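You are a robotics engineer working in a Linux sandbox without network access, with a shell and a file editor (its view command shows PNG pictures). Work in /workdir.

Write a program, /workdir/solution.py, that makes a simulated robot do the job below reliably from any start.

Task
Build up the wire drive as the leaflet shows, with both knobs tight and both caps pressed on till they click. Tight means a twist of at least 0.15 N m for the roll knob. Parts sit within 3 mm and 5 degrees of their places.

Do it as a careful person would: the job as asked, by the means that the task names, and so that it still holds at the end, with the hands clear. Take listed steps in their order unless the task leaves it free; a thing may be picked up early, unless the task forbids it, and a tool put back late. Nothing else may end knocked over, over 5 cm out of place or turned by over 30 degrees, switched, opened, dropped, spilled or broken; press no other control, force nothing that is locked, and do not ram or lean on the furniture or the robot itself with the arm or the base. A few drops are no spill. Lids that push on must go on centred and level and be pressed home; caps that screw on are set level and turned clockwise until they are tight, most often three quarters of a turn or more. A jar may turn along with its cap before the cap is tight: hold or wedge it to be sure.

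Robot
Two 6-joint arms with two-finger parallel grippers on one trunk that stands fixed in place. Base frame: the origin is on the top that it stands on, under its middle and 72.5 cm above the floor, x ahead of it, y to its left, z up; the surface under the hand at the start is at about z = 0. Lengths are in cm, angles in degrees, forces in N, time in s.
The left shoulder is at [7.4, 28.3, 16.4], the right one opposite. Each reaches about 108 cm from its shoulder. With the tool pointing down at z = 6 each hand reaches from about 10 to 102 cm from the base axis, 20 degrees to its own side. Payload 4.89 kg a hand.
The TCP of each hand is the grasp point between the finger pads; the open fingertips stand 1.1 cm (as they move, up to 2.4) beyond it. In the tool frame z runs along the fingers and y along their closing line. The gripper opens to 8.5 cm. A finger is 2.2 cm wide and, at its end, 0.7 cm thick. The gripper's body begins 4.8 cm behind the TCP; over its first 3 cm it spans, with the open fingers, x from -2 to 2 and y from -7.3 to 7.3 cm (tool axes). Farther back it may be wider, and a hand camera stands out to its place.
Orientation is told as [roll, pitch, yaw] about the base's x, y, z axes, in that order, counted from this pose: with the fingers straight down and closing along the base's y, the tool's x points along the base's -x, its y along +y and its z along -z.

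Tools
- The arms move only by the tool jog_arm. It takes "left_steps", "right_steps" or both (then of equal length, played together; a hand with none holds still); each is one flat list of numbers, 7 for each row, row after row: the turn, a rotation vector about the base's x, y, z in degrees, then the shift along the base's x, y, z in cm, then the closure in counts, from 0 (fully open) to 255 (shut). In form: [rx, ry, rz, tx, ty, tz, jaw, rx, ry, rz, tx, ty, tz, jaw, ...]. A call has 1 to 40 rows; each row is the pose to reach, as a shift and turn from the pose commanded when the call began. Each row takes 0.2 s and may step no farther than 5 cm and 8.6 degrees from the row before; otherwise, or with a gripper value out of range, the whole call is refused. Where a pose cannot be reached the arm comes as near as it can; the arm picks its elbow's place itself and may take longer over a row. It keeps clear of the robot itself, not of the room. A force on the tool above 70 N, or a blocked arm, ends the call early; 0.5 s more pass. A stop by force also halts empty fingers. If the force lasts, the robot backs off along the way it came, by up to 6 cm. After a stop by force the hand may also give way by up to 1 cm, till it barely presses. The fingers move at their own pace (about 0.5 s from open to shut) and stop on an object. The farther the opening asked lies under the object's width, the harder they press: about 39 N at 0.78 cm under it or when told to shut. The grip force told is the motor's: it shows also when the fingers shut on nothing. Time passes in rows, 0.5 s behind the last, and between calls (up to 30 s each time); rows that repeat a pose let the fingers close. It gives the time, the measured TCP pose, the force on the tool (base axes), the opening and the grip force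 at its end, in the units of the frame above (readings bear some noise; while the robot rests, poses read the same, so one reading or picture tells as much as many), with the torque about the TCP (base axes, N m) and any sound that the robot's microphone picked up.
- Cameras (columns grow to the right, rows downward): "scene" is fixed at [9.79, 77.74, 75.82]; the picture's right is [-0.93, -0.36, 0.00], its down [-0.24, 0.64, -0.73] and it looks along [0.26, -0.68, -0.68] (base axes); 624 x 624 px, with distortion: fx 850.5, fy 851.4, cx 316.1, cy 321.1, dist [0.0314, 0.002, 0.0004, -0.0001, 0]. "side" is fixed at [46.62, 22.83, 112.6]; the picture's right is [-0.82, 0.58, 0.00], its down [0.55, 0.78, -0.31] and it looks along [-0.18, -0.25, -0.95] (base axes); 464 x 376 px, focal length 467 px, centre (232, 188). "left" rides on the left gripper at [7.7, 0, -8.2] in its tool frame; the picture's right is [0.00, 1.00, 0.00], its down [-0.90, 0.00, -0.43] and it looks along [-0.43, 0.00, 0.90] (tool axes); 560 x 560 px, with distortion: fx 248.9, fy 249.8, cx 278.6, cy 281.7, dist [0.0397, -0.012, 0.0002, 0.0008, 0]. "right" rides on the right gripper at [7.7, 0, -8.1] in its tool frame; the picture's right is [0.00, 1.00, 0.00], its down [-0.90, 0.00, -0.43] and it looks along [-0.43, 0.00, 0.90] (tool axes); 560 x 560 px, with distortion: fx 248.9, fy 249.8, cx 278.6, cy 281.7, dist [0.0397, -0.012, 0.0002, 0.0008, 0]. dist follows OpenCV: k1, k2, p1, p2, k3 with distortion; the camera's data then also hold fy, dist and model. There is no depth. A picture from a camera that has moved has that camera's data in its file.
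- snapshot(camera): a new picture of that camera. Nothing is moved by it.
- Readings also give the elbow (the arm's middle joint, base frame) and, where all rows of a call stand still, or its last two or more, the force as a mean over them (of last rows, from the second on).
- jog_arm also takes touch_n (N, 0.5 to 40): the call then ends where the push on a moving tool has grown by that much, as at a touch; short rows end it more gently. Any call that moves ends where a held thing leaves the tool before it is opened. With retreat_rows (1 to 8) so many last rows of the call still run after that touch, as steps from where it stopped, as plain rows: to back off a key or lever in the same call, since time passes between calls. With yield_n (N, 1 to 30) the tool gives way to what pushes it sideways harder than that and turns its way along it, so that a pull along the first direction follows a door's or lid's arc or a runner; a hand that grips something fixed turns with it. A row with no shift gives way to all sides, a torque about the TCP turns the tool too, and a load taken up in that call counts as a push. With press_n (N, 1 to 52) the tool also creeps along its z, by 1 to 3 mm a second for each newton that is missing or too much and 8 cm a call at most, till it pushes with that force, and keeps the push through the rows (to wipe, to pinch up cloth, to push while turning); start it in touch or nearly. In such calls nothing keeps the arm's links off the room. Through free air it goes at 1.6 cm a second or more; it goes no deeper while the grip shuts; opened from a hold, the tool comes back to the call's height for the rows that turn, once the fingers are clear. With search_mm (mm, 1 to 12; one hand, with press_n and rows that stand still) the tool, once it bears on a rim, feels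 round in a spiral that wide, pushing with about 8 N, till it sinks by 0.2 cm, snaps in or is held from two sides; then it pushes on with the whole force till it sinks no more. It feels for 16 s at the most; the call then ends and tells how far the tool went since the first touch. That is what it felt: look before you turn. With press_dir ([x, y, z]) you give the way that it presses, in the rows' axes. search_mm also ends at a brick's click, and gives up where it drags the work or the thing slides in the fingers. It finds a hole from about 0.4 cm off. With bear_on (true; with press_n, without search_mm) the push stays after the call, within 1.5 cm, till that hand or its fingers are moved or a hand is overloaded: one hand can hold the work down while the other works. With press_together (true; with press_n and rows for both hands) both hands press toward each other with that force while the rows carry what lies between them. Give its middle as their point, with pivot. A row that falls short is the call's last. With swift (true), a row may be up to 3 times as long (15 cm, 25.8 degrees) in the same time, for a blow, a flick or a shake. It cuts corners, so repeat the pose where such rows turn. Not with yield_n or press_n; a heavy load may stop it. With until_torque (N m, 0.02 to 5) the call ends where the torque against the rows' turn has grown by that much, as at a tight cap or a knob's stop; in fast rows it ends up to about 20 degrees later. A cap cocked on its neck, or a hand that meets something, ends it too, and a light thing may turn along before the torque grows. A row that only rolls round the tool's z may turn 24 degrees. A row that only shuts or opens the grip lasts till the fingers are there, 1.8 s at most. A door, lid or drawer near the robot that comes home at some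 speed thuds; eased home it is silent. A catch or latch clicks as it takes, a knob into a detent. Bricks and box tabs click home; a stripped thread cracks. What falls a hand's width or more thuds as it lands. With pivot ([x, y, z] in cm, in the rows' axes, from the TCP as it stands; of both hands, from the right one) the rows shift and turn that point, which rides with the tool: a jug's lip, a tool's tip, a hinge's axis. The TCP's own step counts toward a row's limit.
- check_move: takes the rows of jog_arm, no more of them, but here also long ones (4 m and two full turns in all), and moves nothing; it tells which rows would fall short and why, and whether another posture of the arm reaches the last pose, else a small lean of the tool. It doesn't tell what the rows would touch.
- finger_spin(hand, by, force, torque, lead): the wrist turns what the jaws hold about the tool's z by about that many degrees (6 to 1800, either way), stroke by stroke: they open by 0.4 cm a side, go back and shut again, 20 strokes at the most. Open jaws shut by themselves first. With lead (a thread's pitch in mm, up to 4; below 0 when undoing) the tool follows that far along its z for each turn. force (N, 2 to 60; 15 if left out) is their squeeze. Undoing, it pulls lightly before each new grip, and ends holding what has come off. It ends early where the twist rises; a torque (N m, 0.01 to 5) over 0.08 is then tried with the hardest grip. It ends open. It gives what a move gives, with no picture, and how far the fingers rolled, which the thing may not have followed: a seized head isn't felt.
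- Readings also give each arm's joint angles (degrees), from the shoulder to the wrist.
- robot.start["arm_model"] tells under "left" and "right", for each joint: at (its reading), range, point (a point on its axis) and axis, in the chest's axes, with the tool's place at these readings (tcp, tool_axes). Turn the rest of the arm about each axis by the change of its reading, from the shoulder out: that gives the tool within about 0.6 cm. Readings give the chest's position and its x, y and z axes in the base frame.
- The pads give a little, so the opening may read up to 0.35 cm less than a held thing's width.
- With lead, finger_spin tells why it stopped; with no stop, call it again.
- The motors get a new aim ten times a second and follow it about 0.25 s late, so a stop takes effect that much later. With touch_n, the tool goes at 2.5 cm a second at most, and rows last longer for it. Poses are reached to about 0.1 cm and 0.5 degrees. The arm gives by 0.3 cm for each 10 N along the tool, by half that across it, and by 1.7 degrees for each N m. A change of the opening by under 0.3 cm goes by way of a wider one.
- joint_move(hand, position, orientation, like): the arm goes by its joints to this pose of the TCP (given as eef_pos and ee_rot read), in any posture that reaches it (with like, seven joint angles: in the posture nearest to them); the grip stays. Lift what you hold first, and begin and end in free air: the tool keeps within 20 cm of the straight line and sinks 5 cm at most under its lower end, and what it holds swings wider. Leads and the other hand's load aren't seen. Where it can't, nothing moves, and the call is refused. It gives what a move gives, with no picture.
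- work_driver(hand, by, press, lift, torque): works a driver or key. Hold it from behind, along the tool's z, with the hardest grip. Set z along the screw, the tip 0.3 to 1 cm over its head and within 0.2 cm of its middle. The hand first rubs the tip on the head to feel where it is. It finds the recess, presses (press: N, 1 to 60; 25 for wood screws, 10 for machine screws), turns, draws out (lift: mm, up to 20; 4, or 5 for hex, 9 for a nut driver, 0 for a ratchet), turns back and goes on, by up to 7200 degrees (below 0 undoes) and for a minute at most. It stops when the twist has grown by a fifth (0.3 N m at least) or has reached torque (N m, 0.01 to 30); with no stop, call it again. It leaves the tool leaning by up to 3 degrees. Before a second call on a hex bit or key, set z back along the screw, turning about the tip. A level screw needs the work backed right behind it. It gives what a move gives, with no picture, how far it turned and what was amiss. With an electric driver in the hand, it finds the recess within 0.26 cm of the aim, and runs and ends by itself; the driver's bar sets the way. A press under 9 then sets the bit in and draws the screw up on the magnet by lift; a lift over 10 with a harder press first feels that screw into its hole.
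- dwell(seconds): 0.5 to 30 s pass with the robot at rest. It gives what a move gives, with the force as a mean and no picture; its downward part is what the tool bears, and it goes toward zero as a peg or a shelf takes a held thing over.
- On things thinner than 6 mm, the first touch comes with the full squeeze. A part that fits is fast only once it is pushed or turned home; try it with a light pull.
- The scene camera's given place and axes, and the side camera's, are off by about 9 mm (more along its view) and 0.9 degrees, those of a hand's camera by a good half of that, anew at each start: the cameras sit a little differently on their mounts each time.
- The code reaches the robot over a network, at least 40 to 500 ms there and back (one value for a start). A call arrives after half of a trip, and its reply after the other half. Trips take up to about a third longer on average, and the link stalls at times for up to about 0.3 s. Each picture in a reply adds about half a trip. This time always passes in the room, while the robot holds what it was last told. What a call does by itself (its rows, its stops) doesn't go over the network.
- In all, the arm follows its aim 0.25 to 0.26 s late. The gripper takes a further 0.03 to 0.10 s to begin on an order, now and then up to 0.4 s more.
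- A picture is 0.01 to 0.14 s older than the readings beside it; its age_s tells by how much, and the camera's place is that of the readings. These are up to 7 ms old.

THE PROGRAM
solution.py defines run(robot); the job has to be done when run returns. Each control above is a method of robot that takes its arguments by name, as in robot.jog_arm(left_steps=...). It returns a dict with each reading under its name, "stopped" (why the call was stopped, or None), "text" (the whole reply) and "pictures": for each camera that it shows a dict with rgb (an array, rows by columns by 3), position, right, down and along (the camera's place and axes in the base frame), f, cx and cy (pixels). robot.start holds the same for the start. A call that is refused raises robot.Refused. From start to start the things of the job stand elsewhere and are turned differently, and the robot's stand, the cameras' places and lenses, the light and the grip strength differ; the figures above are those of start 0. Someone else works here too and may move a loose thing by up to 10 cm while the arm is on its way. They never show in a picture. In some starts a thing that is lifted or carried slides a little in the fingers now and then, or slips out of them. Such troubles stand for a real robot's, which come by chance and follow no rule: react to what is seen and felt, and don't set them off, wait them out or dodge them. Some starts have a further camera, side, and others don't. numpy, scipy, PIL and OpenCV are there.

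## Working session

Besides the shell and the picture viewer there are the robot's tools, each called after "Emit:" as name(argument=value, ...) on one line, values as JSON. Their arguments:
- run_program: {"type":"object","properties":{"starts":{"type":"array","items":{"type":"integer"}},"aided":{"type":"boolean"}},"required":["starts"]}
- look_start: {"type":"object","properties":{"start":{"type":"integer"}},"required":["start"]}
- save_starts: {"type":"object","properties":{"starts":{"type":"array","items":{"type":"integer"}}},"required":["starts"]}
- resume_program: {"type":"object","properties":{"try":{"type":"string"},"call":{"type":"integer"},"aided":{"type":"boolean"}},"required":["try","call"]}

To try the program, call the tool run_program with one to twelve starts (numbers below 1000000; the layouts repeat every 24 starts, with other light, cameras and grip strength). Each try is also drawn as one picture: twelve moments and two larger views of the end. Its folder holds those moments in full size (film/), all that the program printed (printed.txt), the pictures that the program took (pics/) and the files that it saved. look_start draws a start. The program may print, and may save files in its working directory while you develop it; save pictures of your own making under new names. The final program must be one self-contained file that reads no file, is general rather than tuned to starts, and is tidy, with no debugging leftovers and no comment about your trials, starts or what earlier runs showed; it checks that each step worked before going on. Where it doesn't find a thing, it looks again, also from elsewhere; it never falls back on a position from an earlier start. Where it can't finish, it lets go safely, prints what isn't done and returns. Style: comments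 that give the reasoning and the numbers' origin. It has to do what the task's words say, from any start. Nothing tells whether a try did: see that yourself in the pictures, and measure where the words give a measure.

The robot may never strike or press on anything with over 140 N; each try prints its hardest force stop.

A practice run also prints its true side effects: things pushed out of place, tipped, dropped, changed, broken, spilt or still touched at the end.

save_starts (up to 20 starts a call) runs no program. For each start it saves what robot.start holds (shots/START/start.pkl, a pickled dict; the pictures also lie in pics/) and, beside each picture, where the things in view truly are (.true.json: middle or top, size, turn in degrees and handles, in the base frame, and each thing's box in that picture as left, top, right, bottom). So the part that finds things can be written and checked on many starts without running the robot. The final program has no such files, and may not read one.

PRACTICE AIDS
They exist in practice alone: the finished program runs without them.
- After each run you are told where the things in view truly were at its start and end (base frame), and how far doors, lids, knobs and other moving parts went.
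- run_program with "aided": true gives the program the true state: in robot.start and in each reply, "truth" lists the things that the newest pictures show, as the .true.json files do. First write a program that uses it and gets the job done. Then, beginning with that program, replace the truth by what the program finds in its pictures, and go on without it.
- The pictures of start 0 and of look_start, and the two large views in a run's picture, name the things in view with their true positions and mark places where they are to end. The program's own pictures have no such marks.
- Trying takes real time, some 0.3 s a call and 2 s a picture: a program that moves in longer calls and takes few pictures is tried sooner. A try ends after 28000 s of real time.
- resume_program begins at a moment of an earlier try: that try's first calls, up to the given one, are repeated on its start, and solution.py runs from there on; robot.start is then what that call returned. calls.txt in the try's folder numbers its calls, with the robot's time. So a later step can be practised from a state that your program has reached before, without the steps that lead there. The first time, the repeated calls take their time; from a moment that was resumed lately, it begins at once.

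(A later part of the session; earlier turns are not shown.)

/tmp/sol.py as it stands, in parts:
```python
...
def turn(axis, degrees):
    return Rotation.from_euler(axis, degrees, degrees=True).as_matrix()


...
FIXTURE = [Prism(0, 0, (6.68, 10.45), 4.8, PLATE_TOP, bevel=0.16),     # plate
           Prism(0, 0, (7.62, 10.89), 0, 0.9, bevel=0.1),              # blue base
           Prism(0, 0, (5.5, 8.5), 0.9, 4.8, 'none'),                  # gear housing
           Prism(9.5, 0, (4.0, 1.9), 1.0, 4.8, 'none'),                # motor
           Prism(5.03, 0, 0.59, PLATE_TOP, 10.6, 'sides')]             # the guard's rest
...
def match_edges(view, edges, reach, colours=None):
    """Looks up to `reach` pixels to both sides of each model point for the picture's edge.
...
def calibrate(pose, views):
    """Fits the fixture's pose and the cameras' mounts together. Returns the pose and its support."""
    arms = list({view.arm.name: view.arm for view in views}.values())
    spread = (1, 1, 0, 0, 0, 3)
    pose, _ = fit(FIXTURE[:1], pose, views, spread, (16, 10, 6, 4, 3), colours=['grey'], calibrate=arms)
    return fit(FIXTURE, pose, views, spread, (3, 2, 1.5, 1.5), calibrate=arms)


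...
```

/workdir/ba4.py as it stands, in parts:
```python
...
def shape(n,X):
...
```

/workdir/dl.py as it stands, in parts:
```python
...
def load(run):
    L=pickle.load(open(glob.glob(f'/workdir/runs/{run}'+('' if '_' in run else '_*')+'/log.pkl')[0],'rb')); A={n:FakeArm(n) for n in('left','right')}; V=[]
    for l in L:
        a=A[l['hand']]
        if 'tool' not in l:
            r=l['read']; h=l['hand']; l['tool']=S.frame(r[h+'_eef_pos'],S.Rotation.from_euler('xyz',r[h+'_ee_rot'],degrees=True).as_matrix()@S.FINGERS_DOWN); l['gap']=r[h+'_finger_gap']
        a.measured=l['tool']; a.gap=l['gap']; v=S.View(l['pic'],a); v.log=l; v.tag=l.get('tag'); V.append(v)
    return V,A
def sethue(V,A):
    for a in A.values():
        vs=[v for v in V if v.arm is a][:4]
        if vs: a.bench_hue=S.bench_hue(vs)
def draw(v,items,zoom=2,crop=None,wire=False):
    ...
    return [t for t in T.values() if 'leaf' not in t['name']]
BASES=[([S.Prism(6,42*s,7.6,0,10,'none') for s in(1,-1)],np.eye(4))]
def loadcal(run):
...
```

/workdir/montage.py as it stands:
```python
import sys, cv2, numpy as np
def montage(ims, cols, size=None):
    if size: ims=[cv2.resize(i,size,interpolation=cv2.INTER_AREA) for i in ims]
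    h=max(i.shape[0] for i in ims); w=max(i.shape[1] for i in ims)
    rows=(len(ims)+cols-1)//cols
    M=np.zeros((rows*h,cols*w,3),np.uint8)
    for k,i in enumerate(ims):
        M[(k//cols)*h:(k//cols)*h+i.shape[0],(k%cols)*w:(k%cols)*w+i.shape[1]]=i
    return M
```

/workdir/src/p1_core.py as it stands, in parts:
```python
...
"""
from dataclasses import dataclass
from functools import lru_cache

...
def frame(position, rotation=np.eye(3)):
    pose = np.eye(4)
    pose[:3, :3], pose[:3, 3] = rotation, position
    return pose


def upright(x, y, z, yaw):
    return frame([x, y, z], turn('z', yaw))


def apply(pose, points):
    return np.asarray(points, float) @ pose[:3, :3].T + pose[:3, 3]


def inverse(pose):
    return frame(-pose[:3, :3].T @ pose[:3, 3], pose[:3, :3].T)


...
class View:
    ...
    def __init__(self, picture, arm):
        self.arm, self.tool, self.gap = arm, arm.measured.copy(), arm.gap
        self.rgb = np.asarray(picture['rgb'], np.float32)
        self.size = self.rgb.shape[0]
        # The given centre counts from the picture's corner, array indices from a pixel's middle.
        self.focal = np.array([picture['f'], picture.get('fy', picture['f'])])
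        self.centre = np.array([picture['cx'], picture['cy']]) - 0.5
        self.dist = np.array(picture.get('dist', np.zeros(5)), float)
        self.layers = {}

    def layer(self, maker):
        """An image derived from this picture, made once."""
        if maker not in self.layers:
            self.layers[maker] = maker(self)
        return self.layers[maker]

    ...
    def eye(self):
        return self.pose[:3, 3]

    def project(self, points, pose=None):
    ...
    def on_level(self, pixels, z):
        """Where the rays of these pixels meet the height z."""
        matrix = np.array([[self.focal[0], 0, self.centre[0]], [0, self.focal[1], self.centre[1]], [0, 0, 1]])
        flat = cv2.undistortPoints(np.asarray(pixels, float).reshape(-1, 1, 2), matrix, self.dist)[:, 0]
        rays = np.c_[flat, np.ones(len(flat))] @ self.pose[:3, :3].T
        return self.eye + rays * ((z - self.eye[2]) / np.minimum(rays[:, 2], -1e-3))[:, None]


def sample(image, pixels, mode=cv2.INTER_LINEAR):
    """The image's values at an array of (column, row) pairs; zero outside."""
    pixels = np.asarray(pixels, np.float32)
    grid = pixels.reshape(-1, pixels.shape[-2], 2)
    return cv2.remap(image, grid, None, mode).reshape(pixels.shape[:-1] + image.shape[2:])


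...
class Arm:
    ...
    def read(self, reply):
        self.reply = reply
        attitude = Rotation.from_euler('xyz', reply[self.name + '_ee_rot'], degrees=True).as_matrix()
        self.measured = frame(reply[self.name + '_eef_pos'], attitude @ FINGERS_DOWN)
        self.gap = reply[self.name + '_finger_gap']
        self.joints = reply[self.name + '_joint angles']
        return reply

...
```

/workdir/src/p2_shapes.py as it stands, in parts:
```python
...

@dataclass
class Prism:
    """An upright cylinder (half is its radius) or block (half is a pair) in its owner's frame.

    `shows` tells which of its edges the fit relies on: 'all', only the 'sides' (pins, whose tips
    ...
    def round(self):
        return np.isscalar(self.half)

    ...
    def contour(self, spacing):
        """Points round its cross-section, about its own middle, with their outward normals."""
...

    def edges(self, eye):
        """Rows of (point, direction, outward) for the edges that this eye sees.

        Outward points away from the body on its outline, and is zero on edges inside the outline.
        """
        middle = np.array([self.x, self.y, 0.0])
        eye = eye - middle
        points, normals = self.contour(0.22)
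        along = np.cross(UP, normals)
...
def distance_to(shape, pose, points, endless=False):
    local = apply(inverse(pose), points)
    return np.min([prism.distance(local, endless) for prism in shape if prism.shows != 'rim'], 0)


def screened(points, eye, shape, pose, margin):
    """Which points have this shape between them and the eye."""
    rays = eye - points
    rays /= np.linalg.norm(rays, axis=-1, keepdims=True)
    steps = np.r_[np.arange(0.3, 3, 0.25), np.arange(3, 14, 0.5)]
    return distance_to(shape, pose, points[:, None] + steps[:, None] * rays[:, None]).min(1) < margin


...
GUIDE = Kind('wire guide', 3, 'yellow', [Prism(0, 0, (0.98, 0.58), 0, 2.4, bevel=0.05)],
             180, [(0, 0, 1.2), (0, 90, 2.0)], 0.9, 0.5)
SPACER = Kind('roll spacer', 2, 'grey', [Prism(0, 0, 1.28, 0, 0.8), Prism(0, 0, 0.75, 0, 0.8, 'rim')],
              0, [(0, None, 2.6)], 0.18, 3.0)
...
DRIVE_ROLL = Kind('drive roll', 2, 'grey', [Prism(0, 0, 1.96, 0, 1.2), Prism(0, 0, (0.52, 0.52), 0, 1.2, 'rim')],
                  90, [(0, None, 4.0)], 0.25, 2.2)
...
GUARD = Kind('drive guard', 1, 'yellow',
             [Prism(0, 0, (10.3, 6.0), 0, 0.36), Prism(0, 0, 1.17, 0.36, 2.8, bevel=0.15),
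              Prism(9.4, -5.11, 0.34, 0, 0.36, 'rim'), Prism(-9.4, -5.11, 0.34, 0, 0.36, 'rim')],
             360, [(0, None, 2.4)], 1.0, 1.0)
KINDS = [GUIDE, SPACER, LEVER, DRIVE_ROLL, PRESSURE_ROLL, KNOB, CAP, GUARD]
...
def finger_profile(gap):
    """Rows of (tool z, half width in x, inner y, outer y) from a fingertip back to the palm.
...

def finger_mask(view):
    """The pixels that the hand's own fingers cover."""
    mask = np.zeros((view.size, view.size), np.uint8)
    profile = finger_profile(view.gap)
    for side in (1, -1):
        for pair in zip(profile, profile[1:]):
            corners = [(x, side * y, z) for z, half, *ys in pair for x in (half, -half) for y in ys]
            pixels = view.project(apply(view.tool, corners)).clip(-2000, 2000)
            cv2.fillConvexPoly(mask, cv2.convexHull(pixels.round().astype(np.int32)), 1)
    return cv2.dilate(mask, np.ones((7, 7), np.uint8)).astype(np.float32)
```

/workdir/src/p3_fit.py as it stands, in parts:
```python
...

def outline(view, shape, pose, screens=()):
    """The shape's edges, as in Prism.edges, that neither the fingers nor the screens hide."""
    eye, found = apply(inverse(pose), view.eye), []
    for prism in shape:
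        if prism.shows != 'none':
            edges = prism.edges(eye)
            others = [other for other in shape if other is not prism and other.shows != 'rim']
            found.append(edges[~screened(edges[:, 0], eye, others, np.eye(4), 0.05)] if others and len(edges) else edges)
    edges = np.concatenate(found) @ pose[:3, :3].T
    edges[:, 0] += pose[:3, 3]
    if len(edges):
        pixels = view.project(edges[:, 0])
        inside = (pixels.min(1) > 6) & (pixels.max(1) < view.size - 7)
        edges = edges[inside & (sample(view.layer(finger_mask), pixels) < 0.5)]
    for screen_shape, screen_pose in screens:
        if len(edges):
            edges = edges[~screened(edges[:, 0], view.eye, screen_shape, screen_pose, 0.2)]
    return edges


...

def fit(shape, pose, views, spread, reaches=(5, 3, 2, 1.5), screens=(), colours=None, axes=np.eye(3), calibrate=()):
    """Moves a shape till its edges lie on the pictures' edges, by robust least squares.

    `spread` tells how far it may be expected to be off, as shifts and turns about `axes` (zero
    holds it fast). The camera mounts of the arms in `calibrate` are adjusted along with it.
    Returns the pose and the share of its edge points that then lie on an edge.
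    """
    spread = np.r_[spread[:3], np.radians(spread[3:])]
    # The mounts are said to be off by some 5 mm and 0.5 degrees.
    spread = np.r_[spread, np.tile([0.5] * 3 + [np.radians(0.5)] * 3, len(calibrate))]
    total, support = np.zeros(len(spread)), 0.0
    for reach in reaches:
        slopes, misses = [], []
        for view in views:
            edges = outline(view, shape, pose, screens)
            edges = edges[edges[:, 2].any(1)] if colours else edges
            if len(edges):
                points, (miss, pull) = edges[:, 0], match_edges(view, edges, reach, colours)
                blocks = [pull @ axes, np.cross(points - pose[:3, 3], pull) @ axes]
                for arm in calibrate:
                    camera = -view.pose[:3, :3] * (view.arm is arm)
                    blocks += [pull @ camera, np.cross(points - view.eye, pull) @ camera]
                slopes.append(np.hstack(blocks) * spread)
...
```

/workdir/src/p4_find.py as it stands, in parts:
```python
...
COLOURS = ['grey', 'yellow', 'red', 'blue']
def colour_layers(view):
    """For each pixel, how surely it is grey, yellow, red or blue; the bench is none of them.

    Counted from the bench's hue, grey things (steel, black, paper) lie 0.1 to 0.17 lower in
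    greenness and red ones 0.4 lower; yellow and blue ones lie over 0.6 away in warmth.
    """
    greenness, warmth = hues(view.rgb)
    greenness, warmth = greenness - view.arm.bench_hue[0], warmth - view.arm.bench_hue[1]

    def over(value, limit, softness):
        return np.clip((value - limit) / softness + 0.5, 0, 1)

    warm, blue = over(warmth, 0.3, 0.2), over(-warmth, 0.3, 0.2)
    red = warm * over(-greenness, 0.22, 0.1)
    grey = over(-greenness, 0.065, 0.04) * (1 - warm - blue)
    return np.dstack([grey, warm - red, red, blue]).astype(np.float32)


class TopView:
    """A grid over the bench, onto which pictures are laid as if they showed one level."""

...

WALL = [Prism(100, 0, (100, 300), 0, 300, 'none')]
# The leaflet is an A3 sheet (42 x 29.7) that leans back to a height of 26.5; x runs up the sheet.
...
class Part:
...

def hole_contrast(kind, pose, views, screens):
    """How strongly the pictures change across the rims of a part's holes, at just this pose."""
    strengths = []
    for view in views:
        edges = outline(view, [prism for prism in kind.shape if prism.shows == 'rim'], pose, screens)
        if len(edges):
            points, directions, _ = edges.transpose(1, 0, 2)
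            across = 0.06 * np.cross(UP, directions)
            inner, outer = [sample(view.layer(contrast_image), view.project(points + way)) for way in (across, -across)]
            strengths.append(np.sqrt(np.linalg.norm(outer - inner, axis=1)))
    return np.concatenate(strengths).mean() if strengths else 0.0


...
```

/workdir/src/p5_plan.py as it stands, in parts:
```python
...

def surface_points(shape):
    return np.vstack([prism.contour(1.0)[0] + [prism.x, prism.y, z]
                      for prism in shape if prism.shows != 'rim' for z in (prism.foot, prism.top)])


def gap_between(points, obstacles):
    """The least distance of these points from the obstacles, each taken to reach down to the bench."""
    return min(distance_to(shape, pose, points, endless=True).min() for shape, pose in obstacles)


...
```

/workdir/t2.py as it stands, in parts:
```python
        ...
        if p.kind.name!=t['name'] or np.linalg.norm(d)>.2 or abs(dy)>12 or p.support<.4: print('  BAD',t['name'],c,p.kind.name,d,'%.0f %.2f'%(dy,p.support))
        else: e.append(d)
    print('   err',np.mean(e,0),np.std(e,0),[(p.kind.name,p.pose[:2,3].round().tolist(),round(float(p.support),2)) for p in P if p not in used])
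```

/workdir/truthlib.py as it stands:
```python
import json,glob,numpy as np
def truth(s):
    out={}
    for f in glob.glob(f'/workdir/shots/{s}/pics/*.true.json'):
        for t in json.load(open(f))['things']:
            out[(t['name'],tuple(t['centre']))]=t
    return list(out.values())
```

View /workdir/v/a.png

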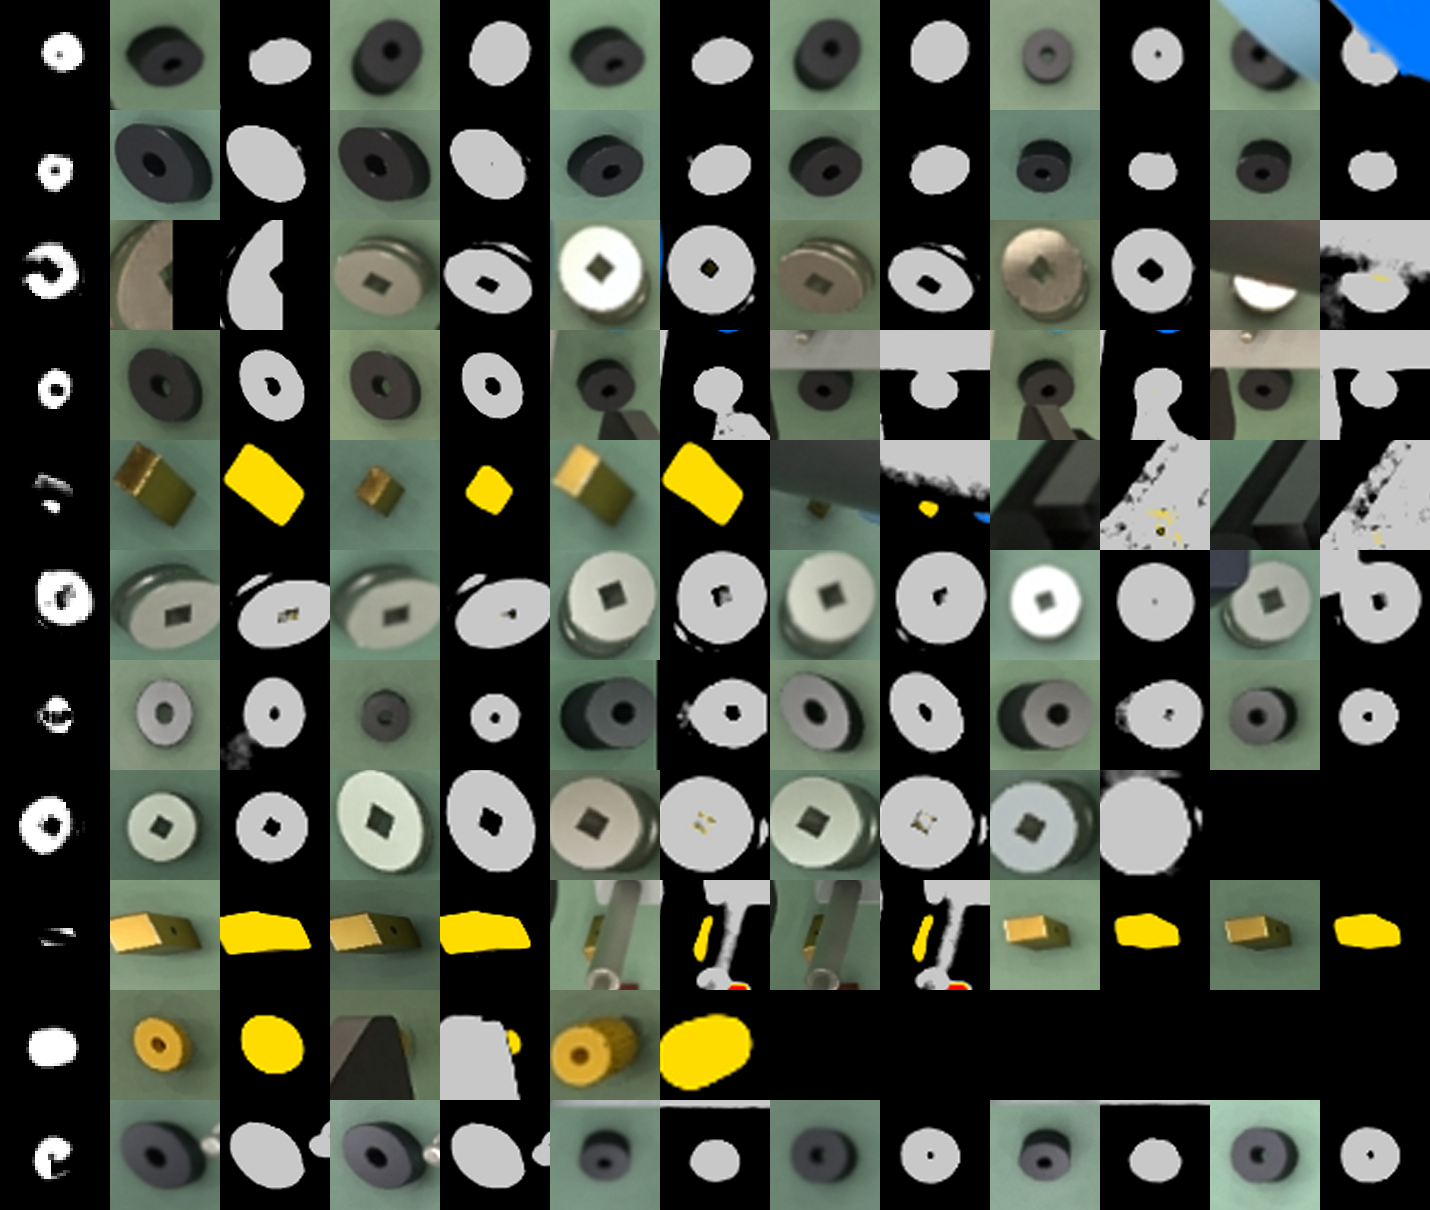

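```bash
cd /workdir && python - <<'EOF'
p='src/p2_shapes.py'; s=open(p).read()
a=s.index('def finger_mask(view):')
s=s[:a]+'''def silhouette(view, solids, margin):
    """The pixels that these convex bodies (each given by its corners) cover, with a margin."""
    mask = np.zeros((view.size, view.size), np.uint8)
    for corners in solids:
        corners = corners[apply(inverse(view.pose), corners)[:, 2] > 1]
        if len(corners):
            cv2.fillConvexPoly(mask, cv2.convexHull(view.project(corners).clip(-2000, 2000).round().astype(np.int32)), 1)
    return cv2.dilate(mask, np.ones((2 * margin + 1,) * 2, np.uint8)).astype(np.float32)


def finger_mask(view):
    profile = finger_profile(view.gap)
    return silhouette(view, [apply(view.tool, [(x, side * y, z) for z, half, *ys in pair for x in (half, -half) for y in ys])
                             for side in (1, -1) for pair in zip(profile, profile[1:])], 3)


def body_mask(view, bodies):
    return silhouette(view, [apply(pose, prism.surface()) for shape, pose in bodies for prism in shape], 2)
'''
s=s.replace('''    def edges(self, eye):''','''    def surface(self):
        """Points round its foot and its top."""
        return np.vstack([self.contour(1.0)[0] + [self.x, self.y, z] for z in (self.foot, self.top)])

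    def edges(self, eye):''')
s=s.replace('''def screened(points, eye, shape, pose, margin):''','''def screened(points, eye, shape):''').replace('''    return distance_to(shape, pose, points[:, None] + steps[:, None] * rays[:, None]).min(1) < margin''','''    return distance_to(shape, np.eye(4), points[:, None] + steps[:, None] * rays[:, None]).min(1) < 0.05''')
s=s.replace('''

@dataclass
class Kind:''','''ARM_FOOT = [Prism(0, 0, 7.6, 0, 2.5, 'none'), Prism(0, 0, 6.0, 2.5, 22, 'none')]


@dataclass(eq=False)
class Kind:''')
open(p,'w').write(s)

p='src/p5_plan.py'; s=open(p).read()
a=s.index('def surface_points'); b=s.index('def gap_between')
s=s[:a]+s[b:]; open(p,'w').write(s)

p='src/p1_core.py'; s=open(p).read()
s=s.replace("        self.layers = {}\n","        self.layers = {}\n        self.hidden = 0.0       # a mask of known things that stand before what is looked for\n")
open(p,'w').write(s)

p='src/p3_fit.py'; s=open(p).read()
s=s.replace("def outline(view, shape, pose, screens=()):","def outline(view, shape, pose):").replace("that neither the fingers nor the screens hide","that nothing known hides").replace("screened(edges[:, 0], eye, others, np.eye(4), 0.05)","screened(edges[:, 0], eye, others)")
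s=s.replace('''    for screen_shape, screen_pose in screens:
        if len(edges):
            edges = edges[~screened(edges[:, 0], view.eye, screen_shape, screen_pose, 0.2)]
''','').replace("sample(view.layer(finger_mask), pixels)","sample(view.layer(finger_mask) + view.hidden, pixels)").replace(" screens=(),","").replace("pose, screens)","pose)")
open(p,'w').write(s)

p='src/p4_find.py'; s=open(p).read()
s=s.replace('''    grey = over(-greenness, 0.065, 0.04) * (1 - warm - blue)
''','''    grey = over(-greenness, 0.065, 0.04)
    # A black part's sides take on the bench's hue, but are under half as bright as it.
    bench, light = (1 - grey) * (1 - warm - blue), cv2.GaussianBlur(view.rgb[..., 1], (0, 0), 0.6)
    around = cv2.blur(bench * light, (61, 61)) / (cv2.blur(bench, (61, 61)) + 1e-3)
    grey = np.maximum(grey, over(-light / (around + 1), -0.5, 0.15)) * (1 - warm - blue)
''')
a=s.index('def hole_contrast')
s=s[:a]+'''def hole_contrast(kind, pose, views):
    """How strongly the pictures change across the rims of a part's holes, at just this pose."""
    strengths = []
    for view in views:
        edges = outline(view, [prism for prism in kind.shape if prism.shows == 'rim'], pose)
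        if len(edges):
            across = 0.06 * np.cross(pose[:3, 2], edges[:, 1])
            inner, outer = [sample(view.layer(contrast_image), view.project(edges[:, 0] + way)) for way in (across, -across)]
            strengths.append(np.sqrt(np.linalg.norm(outer - inner, axis=1)))
    return np.concatenate(strengths).mean() if strengths else 0.0


def coloured_body(kind):
    """What shows of a part by its colour: of steel only the top, as its sides mirror the bench."""
    body = kind.shape[0]
    return replace(body, foot=body.top - 0.1) if kind in (SPACER, DRIVE_ROLL) else body


def locate(kind, pose, views, slack=0.5):
    """Fits a part that stands on the bench within about `slack` of this pose."""
    pixels_per_cm = views[0].focal[0] / min(np.linalg.norm(view.eye - pose[:3, 3]) for view in views)
    spread = (slack, slack, 0, 0, 0, 20 * bool(kind.symmetry))
    pose, _ = fit([coloured_body(kind)], pose, views, spread, np.geomspace(max(slack * pixels_per_cm, 3), 2.5, 3), COLOURS)
    if kind is DRIVE_ROLL:      # its outline gives its place; its square hole is tried at every yaw
        pose, _ = fit(kind.shape[:1], pose, views, spread, (2, 1.5))
        pose = max((pose @ upright(0, 0, 0, yaw) for yaw in range(-45, 45, 5)),
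                   key=lambda trial: hole_contrast(kind, trial, views))
    return Part(kind, *fit(kind.shape, pose, views, spread, (2, 1.5, 1.5)))


def clearest_views(middle, radius, views):
    """The three nearest views that show bench all round this spot, so that nothing hides it."""
    angles = np.radians(range(0, 360, 10))
    ring = middle + (radius + 1.0) * np.c_[np.cos(angles), np.sin(angles), 0 * angles]
    rated = []
    for view in views:
        pixels = view.project(np.vstack([middle, ring]))
        shown = sample(1 - view.layer(finger_mask) - view.hidden, pixels) > 0.5
        bench = shown & (sample(view.layer(colour_layers), pixels).sum(1) < 0.5)
        slant = view.eye - middle
        if shown[0] and bench[1:].mean() > 0.4:
            rated.append((bench[1:].mean() ** 2 * slant[2] / (slant @ slant), view))
    rated.sort(key=lambda entry: -entry[0])
    return [view for rating, view in rated[:3] if rating > 0.5 * rated[0][0]]


def identify(view, blob, views):
    """The standing part that best explains a blob of one view, judged by all views."""
    pixels = np.argwhere(blob)[:, ::-1]
    amounts = view.layer(colour_layers)[blob].sum(0)
    shares = dict(zip(COLOURS, amounts / amounts.sum()))
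    trials = []
    for kind in KINDS:
        body = coloured_body(kind)
        level = (body.foot + body.top) / 2
        (x, y), sides, yaw = cv2.minAreaRect(view.on_level(pixels, level)[:, :2].astype(np.float32))
        yaw += 90 * (sides[1] > sides[0])
        # Brass that mirrors a lamp looks white. A slantwise look lengthens a part by its height.
        share = shares[kind.colour] + 0.5 * shares['grey'] * (kind is GUIDE)
        size = 2 * np.max(body.half)
        if share < 0.3 or not 0.6 * size < max(sides) < 1.2 * size + 1.5 * body.top:
            continue
        clear = clearest_views(np.array([x, y, level]), size / 2, views) or [view]
        turns = (0, 45, 90, 135) if kind is GUIDE else (0, 180) if kind.symmetry == 360 else (0,)
        parts = [locate(kind, upright(x, y, 0, yaw + extra), clear) for extra in turns]
        trials.append(max(parts, key=lambda part: hole_contrast(kind, part.pose, clear) if kind is GUARD else part.support))
    return max(trials, key=lambda part: part.support, default=None)


def find_parts(views, fixed):
    """The loose parts that stand on the bench; `fixed` lists the (shape, pose) of all else.

    A part is a patch of its own amid the bench's green in at least one view.
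    """
    parts = []
    for view in views:
        view.hidden = body_mask(view, fixed)
    for view in views:
        unexplained = view.layer(finger_mask) + view.hidden + body_mask(view, [part.body for part in parts]) == 0
        patches = (view.layer(colour_layers).sum(2) > 0.5) & unexplained
        count, labels, stats, middles = cv2.connectedComponentsWithStats(patches.astype(np.uint8))
        for k, spot in enumerate(view.on_level(middles[1:], 1.0), 1):
            ray = view.eye - spot
            area = stats[k, cv2.CC_STAT_AREA] * (ray @ view.pose[:3, 2] / view.focal[0]) ** 2
            if 1.5 < area < 350 and np.hypot(*ray[:2]) < 1.3 * ray[2] and gap_between(spot[None], fixed) > 0.5:
                part = identify(view, labels == k, views)
                if part and part.support > 0.45 and gap_between(part.pose[None, :3, 3], fixed + [p.body for p in parts]) > 0.5:
                    parts.append(part)
    return parts
'''
s=s.replace("WALL = [Prism(100, 0, (100, 300), 0, 300, 'none')]","WALL = [Prism(10, 0, (10, 150), 0, 150, 'none')]")
open(p,'w').write(s)
p='src/p1_core.py'; s=open(p).read()
s=s.replace("import dataclass\n","import dataclass, replace\n"); open(p,'w').write(s)
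s=open('dl.py').read()
s=s.replace("BASES=[([S.Prism(6,42*s,7.6,0,10,'none') for s in(1,-1)],np.eye(4))]","BASES=[(S.ARM_FOOT,S.frame([6,42*s,0])) for s in(1,-1)]")
open('dl.py','w').write(s)
s=open('t2.py').read()
s=s.replace("else: e.append(d)","else: e.append(d); SUP.setdefault(p.kind.name,[]).append(round(float(p.support),2))").replace("E=[]","SUP={}")+"for k in SUP: print(k,sorted(SUP[k])[:6],np.median(SUP[k]))\n"
open('t2.py','w').write(s)
EOF
python t2.py | cut -c1-220 | head -70
```

```text
010_start1 16 F [30.78  0.  ] -0.01 sup 0.77 wall 68.9 -0.5 leaf [46. 22.] -3 t 3 3
   err [0.04 0.01] [0.04 0.04] []
010_start10 16 F [ 30.77 -10.  ] -0.03 sup 0.79 wall 68.5 -0.0 leaf [47.  13.5] -3 t 2 3
   err [ 0.03 -0.02] [0.04 0.02] []
010_start11 16 F [ 30.77 -15.01] -0.00 sup 0.79 wall 68.5 -0.0 leaf [46.5  4.5] -2 t 3 3
  BAD wire guide [27.1  1.6] wire guide [0.08 0.26] -1 0.52
   err [ 0.   -0.01] [0.04 0.04] []
010_start14 16 F [30.76 -5.02] -0.04 sup 0.77 wall 68.5 -0.0 leaf [48. 12.] -2 t 2 2
   err [-0.   -0.01] [0.05 0.04] []
010_start15 16 F [30.77  0.  ] 0.05 sup 0.79 wall 68.5 -0.0 leaf [46.  13.5] 2 t 2 3
   err [ 0.03 -0.02] [0.04 0.04] []
010_start16 16 F [ 35.76 -19.98] 0.03 sup 0.79 wall 73.5 -0.0 leaf [52.5 -0.5] -2 t 2 3
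   err [0.   0.01] [0.05 0.04] []
010_start21 16 F [ 30.77 -14.99] 0.00 sup 0.77 wall 68.5 -0.0 leaf [47.  5.] 0 t 2 3
   err [ 0.01 -0.  ] [0.03 0.02] [('axle cap', [66.0, 50.0], 0.53)]
010_start22 16 F [ 35.78 -14.98] 0.07 sup 0.78 wall 73.5 0.5 leaf [49.5 12.5] -2 t 3 4
   err [0.02 0.01] [0.04 0.03] []
010_start3 16 F [ 35.76 -14.99] -0.02 sup 0.80 wall 73.5 -0.0 leaf [49.   8.5] 0 t 3 3
  BAD wire guide [18.4  6.6] wire guide [0.5  0.22] -85 0.49
   err [-0.01  0.02] [0.03 0.04] []
010_start5 16 F [35.77 -5.01] -0.01 sup 0.79 wall 73.5 -0.0 leaf [52.5 16. ] -2 t 2 3
   err [-0.  0.] [0.04 0.04] []
010_start6 16 F [35.77 -9.99] 0.06 sup 0.74 wall 73.5 -0.0 leaf [52.5 11. ] -2 t 2 3
  BAD wire guide [36.8  2.3] wire guide [-0.04  0.12] 15 0.50
   err [ 0.   -0.01] [0.05 0.03] []
010_start9 16 F [30.76  0.  ] 0.01 sup 0.78 wall 68.9 -0.5 leaf [47. 25.] -3 t 2 3
   err [ 0.01 -0.  ] [0.05 0.03] []
wire guide [0.68, 0.7, 0.7, 0.71, 0.75, 0.75] 0.83
roll spacer [0.74, 0.76, 0.76, 0.78, 0.79, 0.79] 0.835
drive roll [0.7, 0.71, 0.73, 0.78, 0.78, 0.78] 0.825
pressure arm [0.74, 0.74, 0.75, 0.76, 0.76, 0.77] 0.82
pressure roll [0.69, 0.7, 0.7, 0.7, 0.72, 0.72] 0.775
drive guard [0.76, 0.76, 0.79, 0.8, 0.82, 0.83] 0.83
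roll knob [0.58, 0.67, 0.69, 0.7, 0.7, 0.71] 0.74
axle cap [0.58, 0.64, 0.67, 0.67, 0.7, 0.71] 0.77
```

```bash
cd /workdir && cat > t4.py <<'EOF'
from dl import *
V,A=load('004'); sethue(V,A); PV=[v for v in V if v.tag=='plate']
F,s=S.calibrate(S.upright(30.76,0,0,0),PV); print(F[:3,3],s,[ (S.inverse(S.CAMERA_MOUNT)@a.mount)[:3,3] for a in A.values()])
pickle.dump((F,{k:a.mount for k,a in A.items()}),open('runs/004_start0/cal.pkl','wb'))
def motor(r,x1,z): return [S.Prism(0,0,r,6,x1)],F@S.frame([0,0,z],S.turn('y',90))
best=[]
for r in(1.7,1.8,1.9,2.0):
  for z in np.arange(2.4,3.6,.15):
    sh,p=motor(r,13.5,z); sc=0
    for v in PV:
        E=S.outline(v,sh,p); E=E[abs(E[:,1,0])>.9] if len(E) else E
        if len(E): sc+=np.nansum(np.exp(-S.match_edges(v,E,2)[0]**2))
    best.append((sc,r,z))
print(sorted(best)[-3:]); _,r,z=max(best)
o=[]
for x1 in np.arange(12,15,.1):
    sh,p=motor(r,x1,z); sc=0
    for v in PV:
        E=S.outline(v,sh,p); E=E[(abs(E[:,1,0])<.1)&(E[:,0,0]>41)] if len(E) else E
        if len(E): sc+=np.nansum(np.exp(-S.match_edges(v,E,2)[0]**2))
    o.append((sc,x1))
print(sorted(o)[-3:]); x1=max(o)[1]
ims=[]
for v in (V[24],V[27],PV[3]):
    u=v.project(S.apply(F,[[5,0,3]]))[0]; k=130 if v is not V[27] else 87
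    ims.append(draw(v,[motor(r,x1,z),(S.FIXTURE[2:3],F)],wire=True,zoom=260/k,crop=(u[0]-k,u[1]-k,u[0]+k,u[1]+k)))
V5,A5=load('005')
for v in V5[:3]:
    v.arm.mount=A[v.arm.name].mount; im=v.rgb[:,:,::-1].astype(np.uint8).copy(); im=np.clip(im*2.,0,255).astype(np.uint8)
    pr=S.finger_profile(v.gap)
    for sd in(1,-1):
      for x in(1,-1):
        for c in(2,3):
            u=v.project(S.apply(v.tool,[(x*r[1],sd*r[c],r[0]) for r in pr[:5]])); cv2.polylines(im,[u.round().astype(np.int32)],False,(255,0,255),1)
    ims.append(cv2.resize(im[260:,130:430],(520,520)))
cv2.imwrite('v/a.png',montage(ims,3))
EOF
python t4.py
```

```text
[30.76 -0.01  0.  ] 0.7414778061850178 [array([ 0.34, -0.24, -0.02]), array([ 0.22, -0.37, -0.03])]
[(np.float64(183.14487218108184), 1.9, np.float64(2.6999999999999997)), (np.float64(193.78777972971105), 1.9, np.float64(2.9999999999999996)), (np.float64(202.48682673514605), 1.9, np.float64(2.8499999999999996))]
[(np.float64(418.5143393545361), np.float64(12.399999999999999)), (np.float64(444.70640329103156), np.float64(12.2)), (np.float64(496.4506482659733), np.float64(12.299999999999999))]
```

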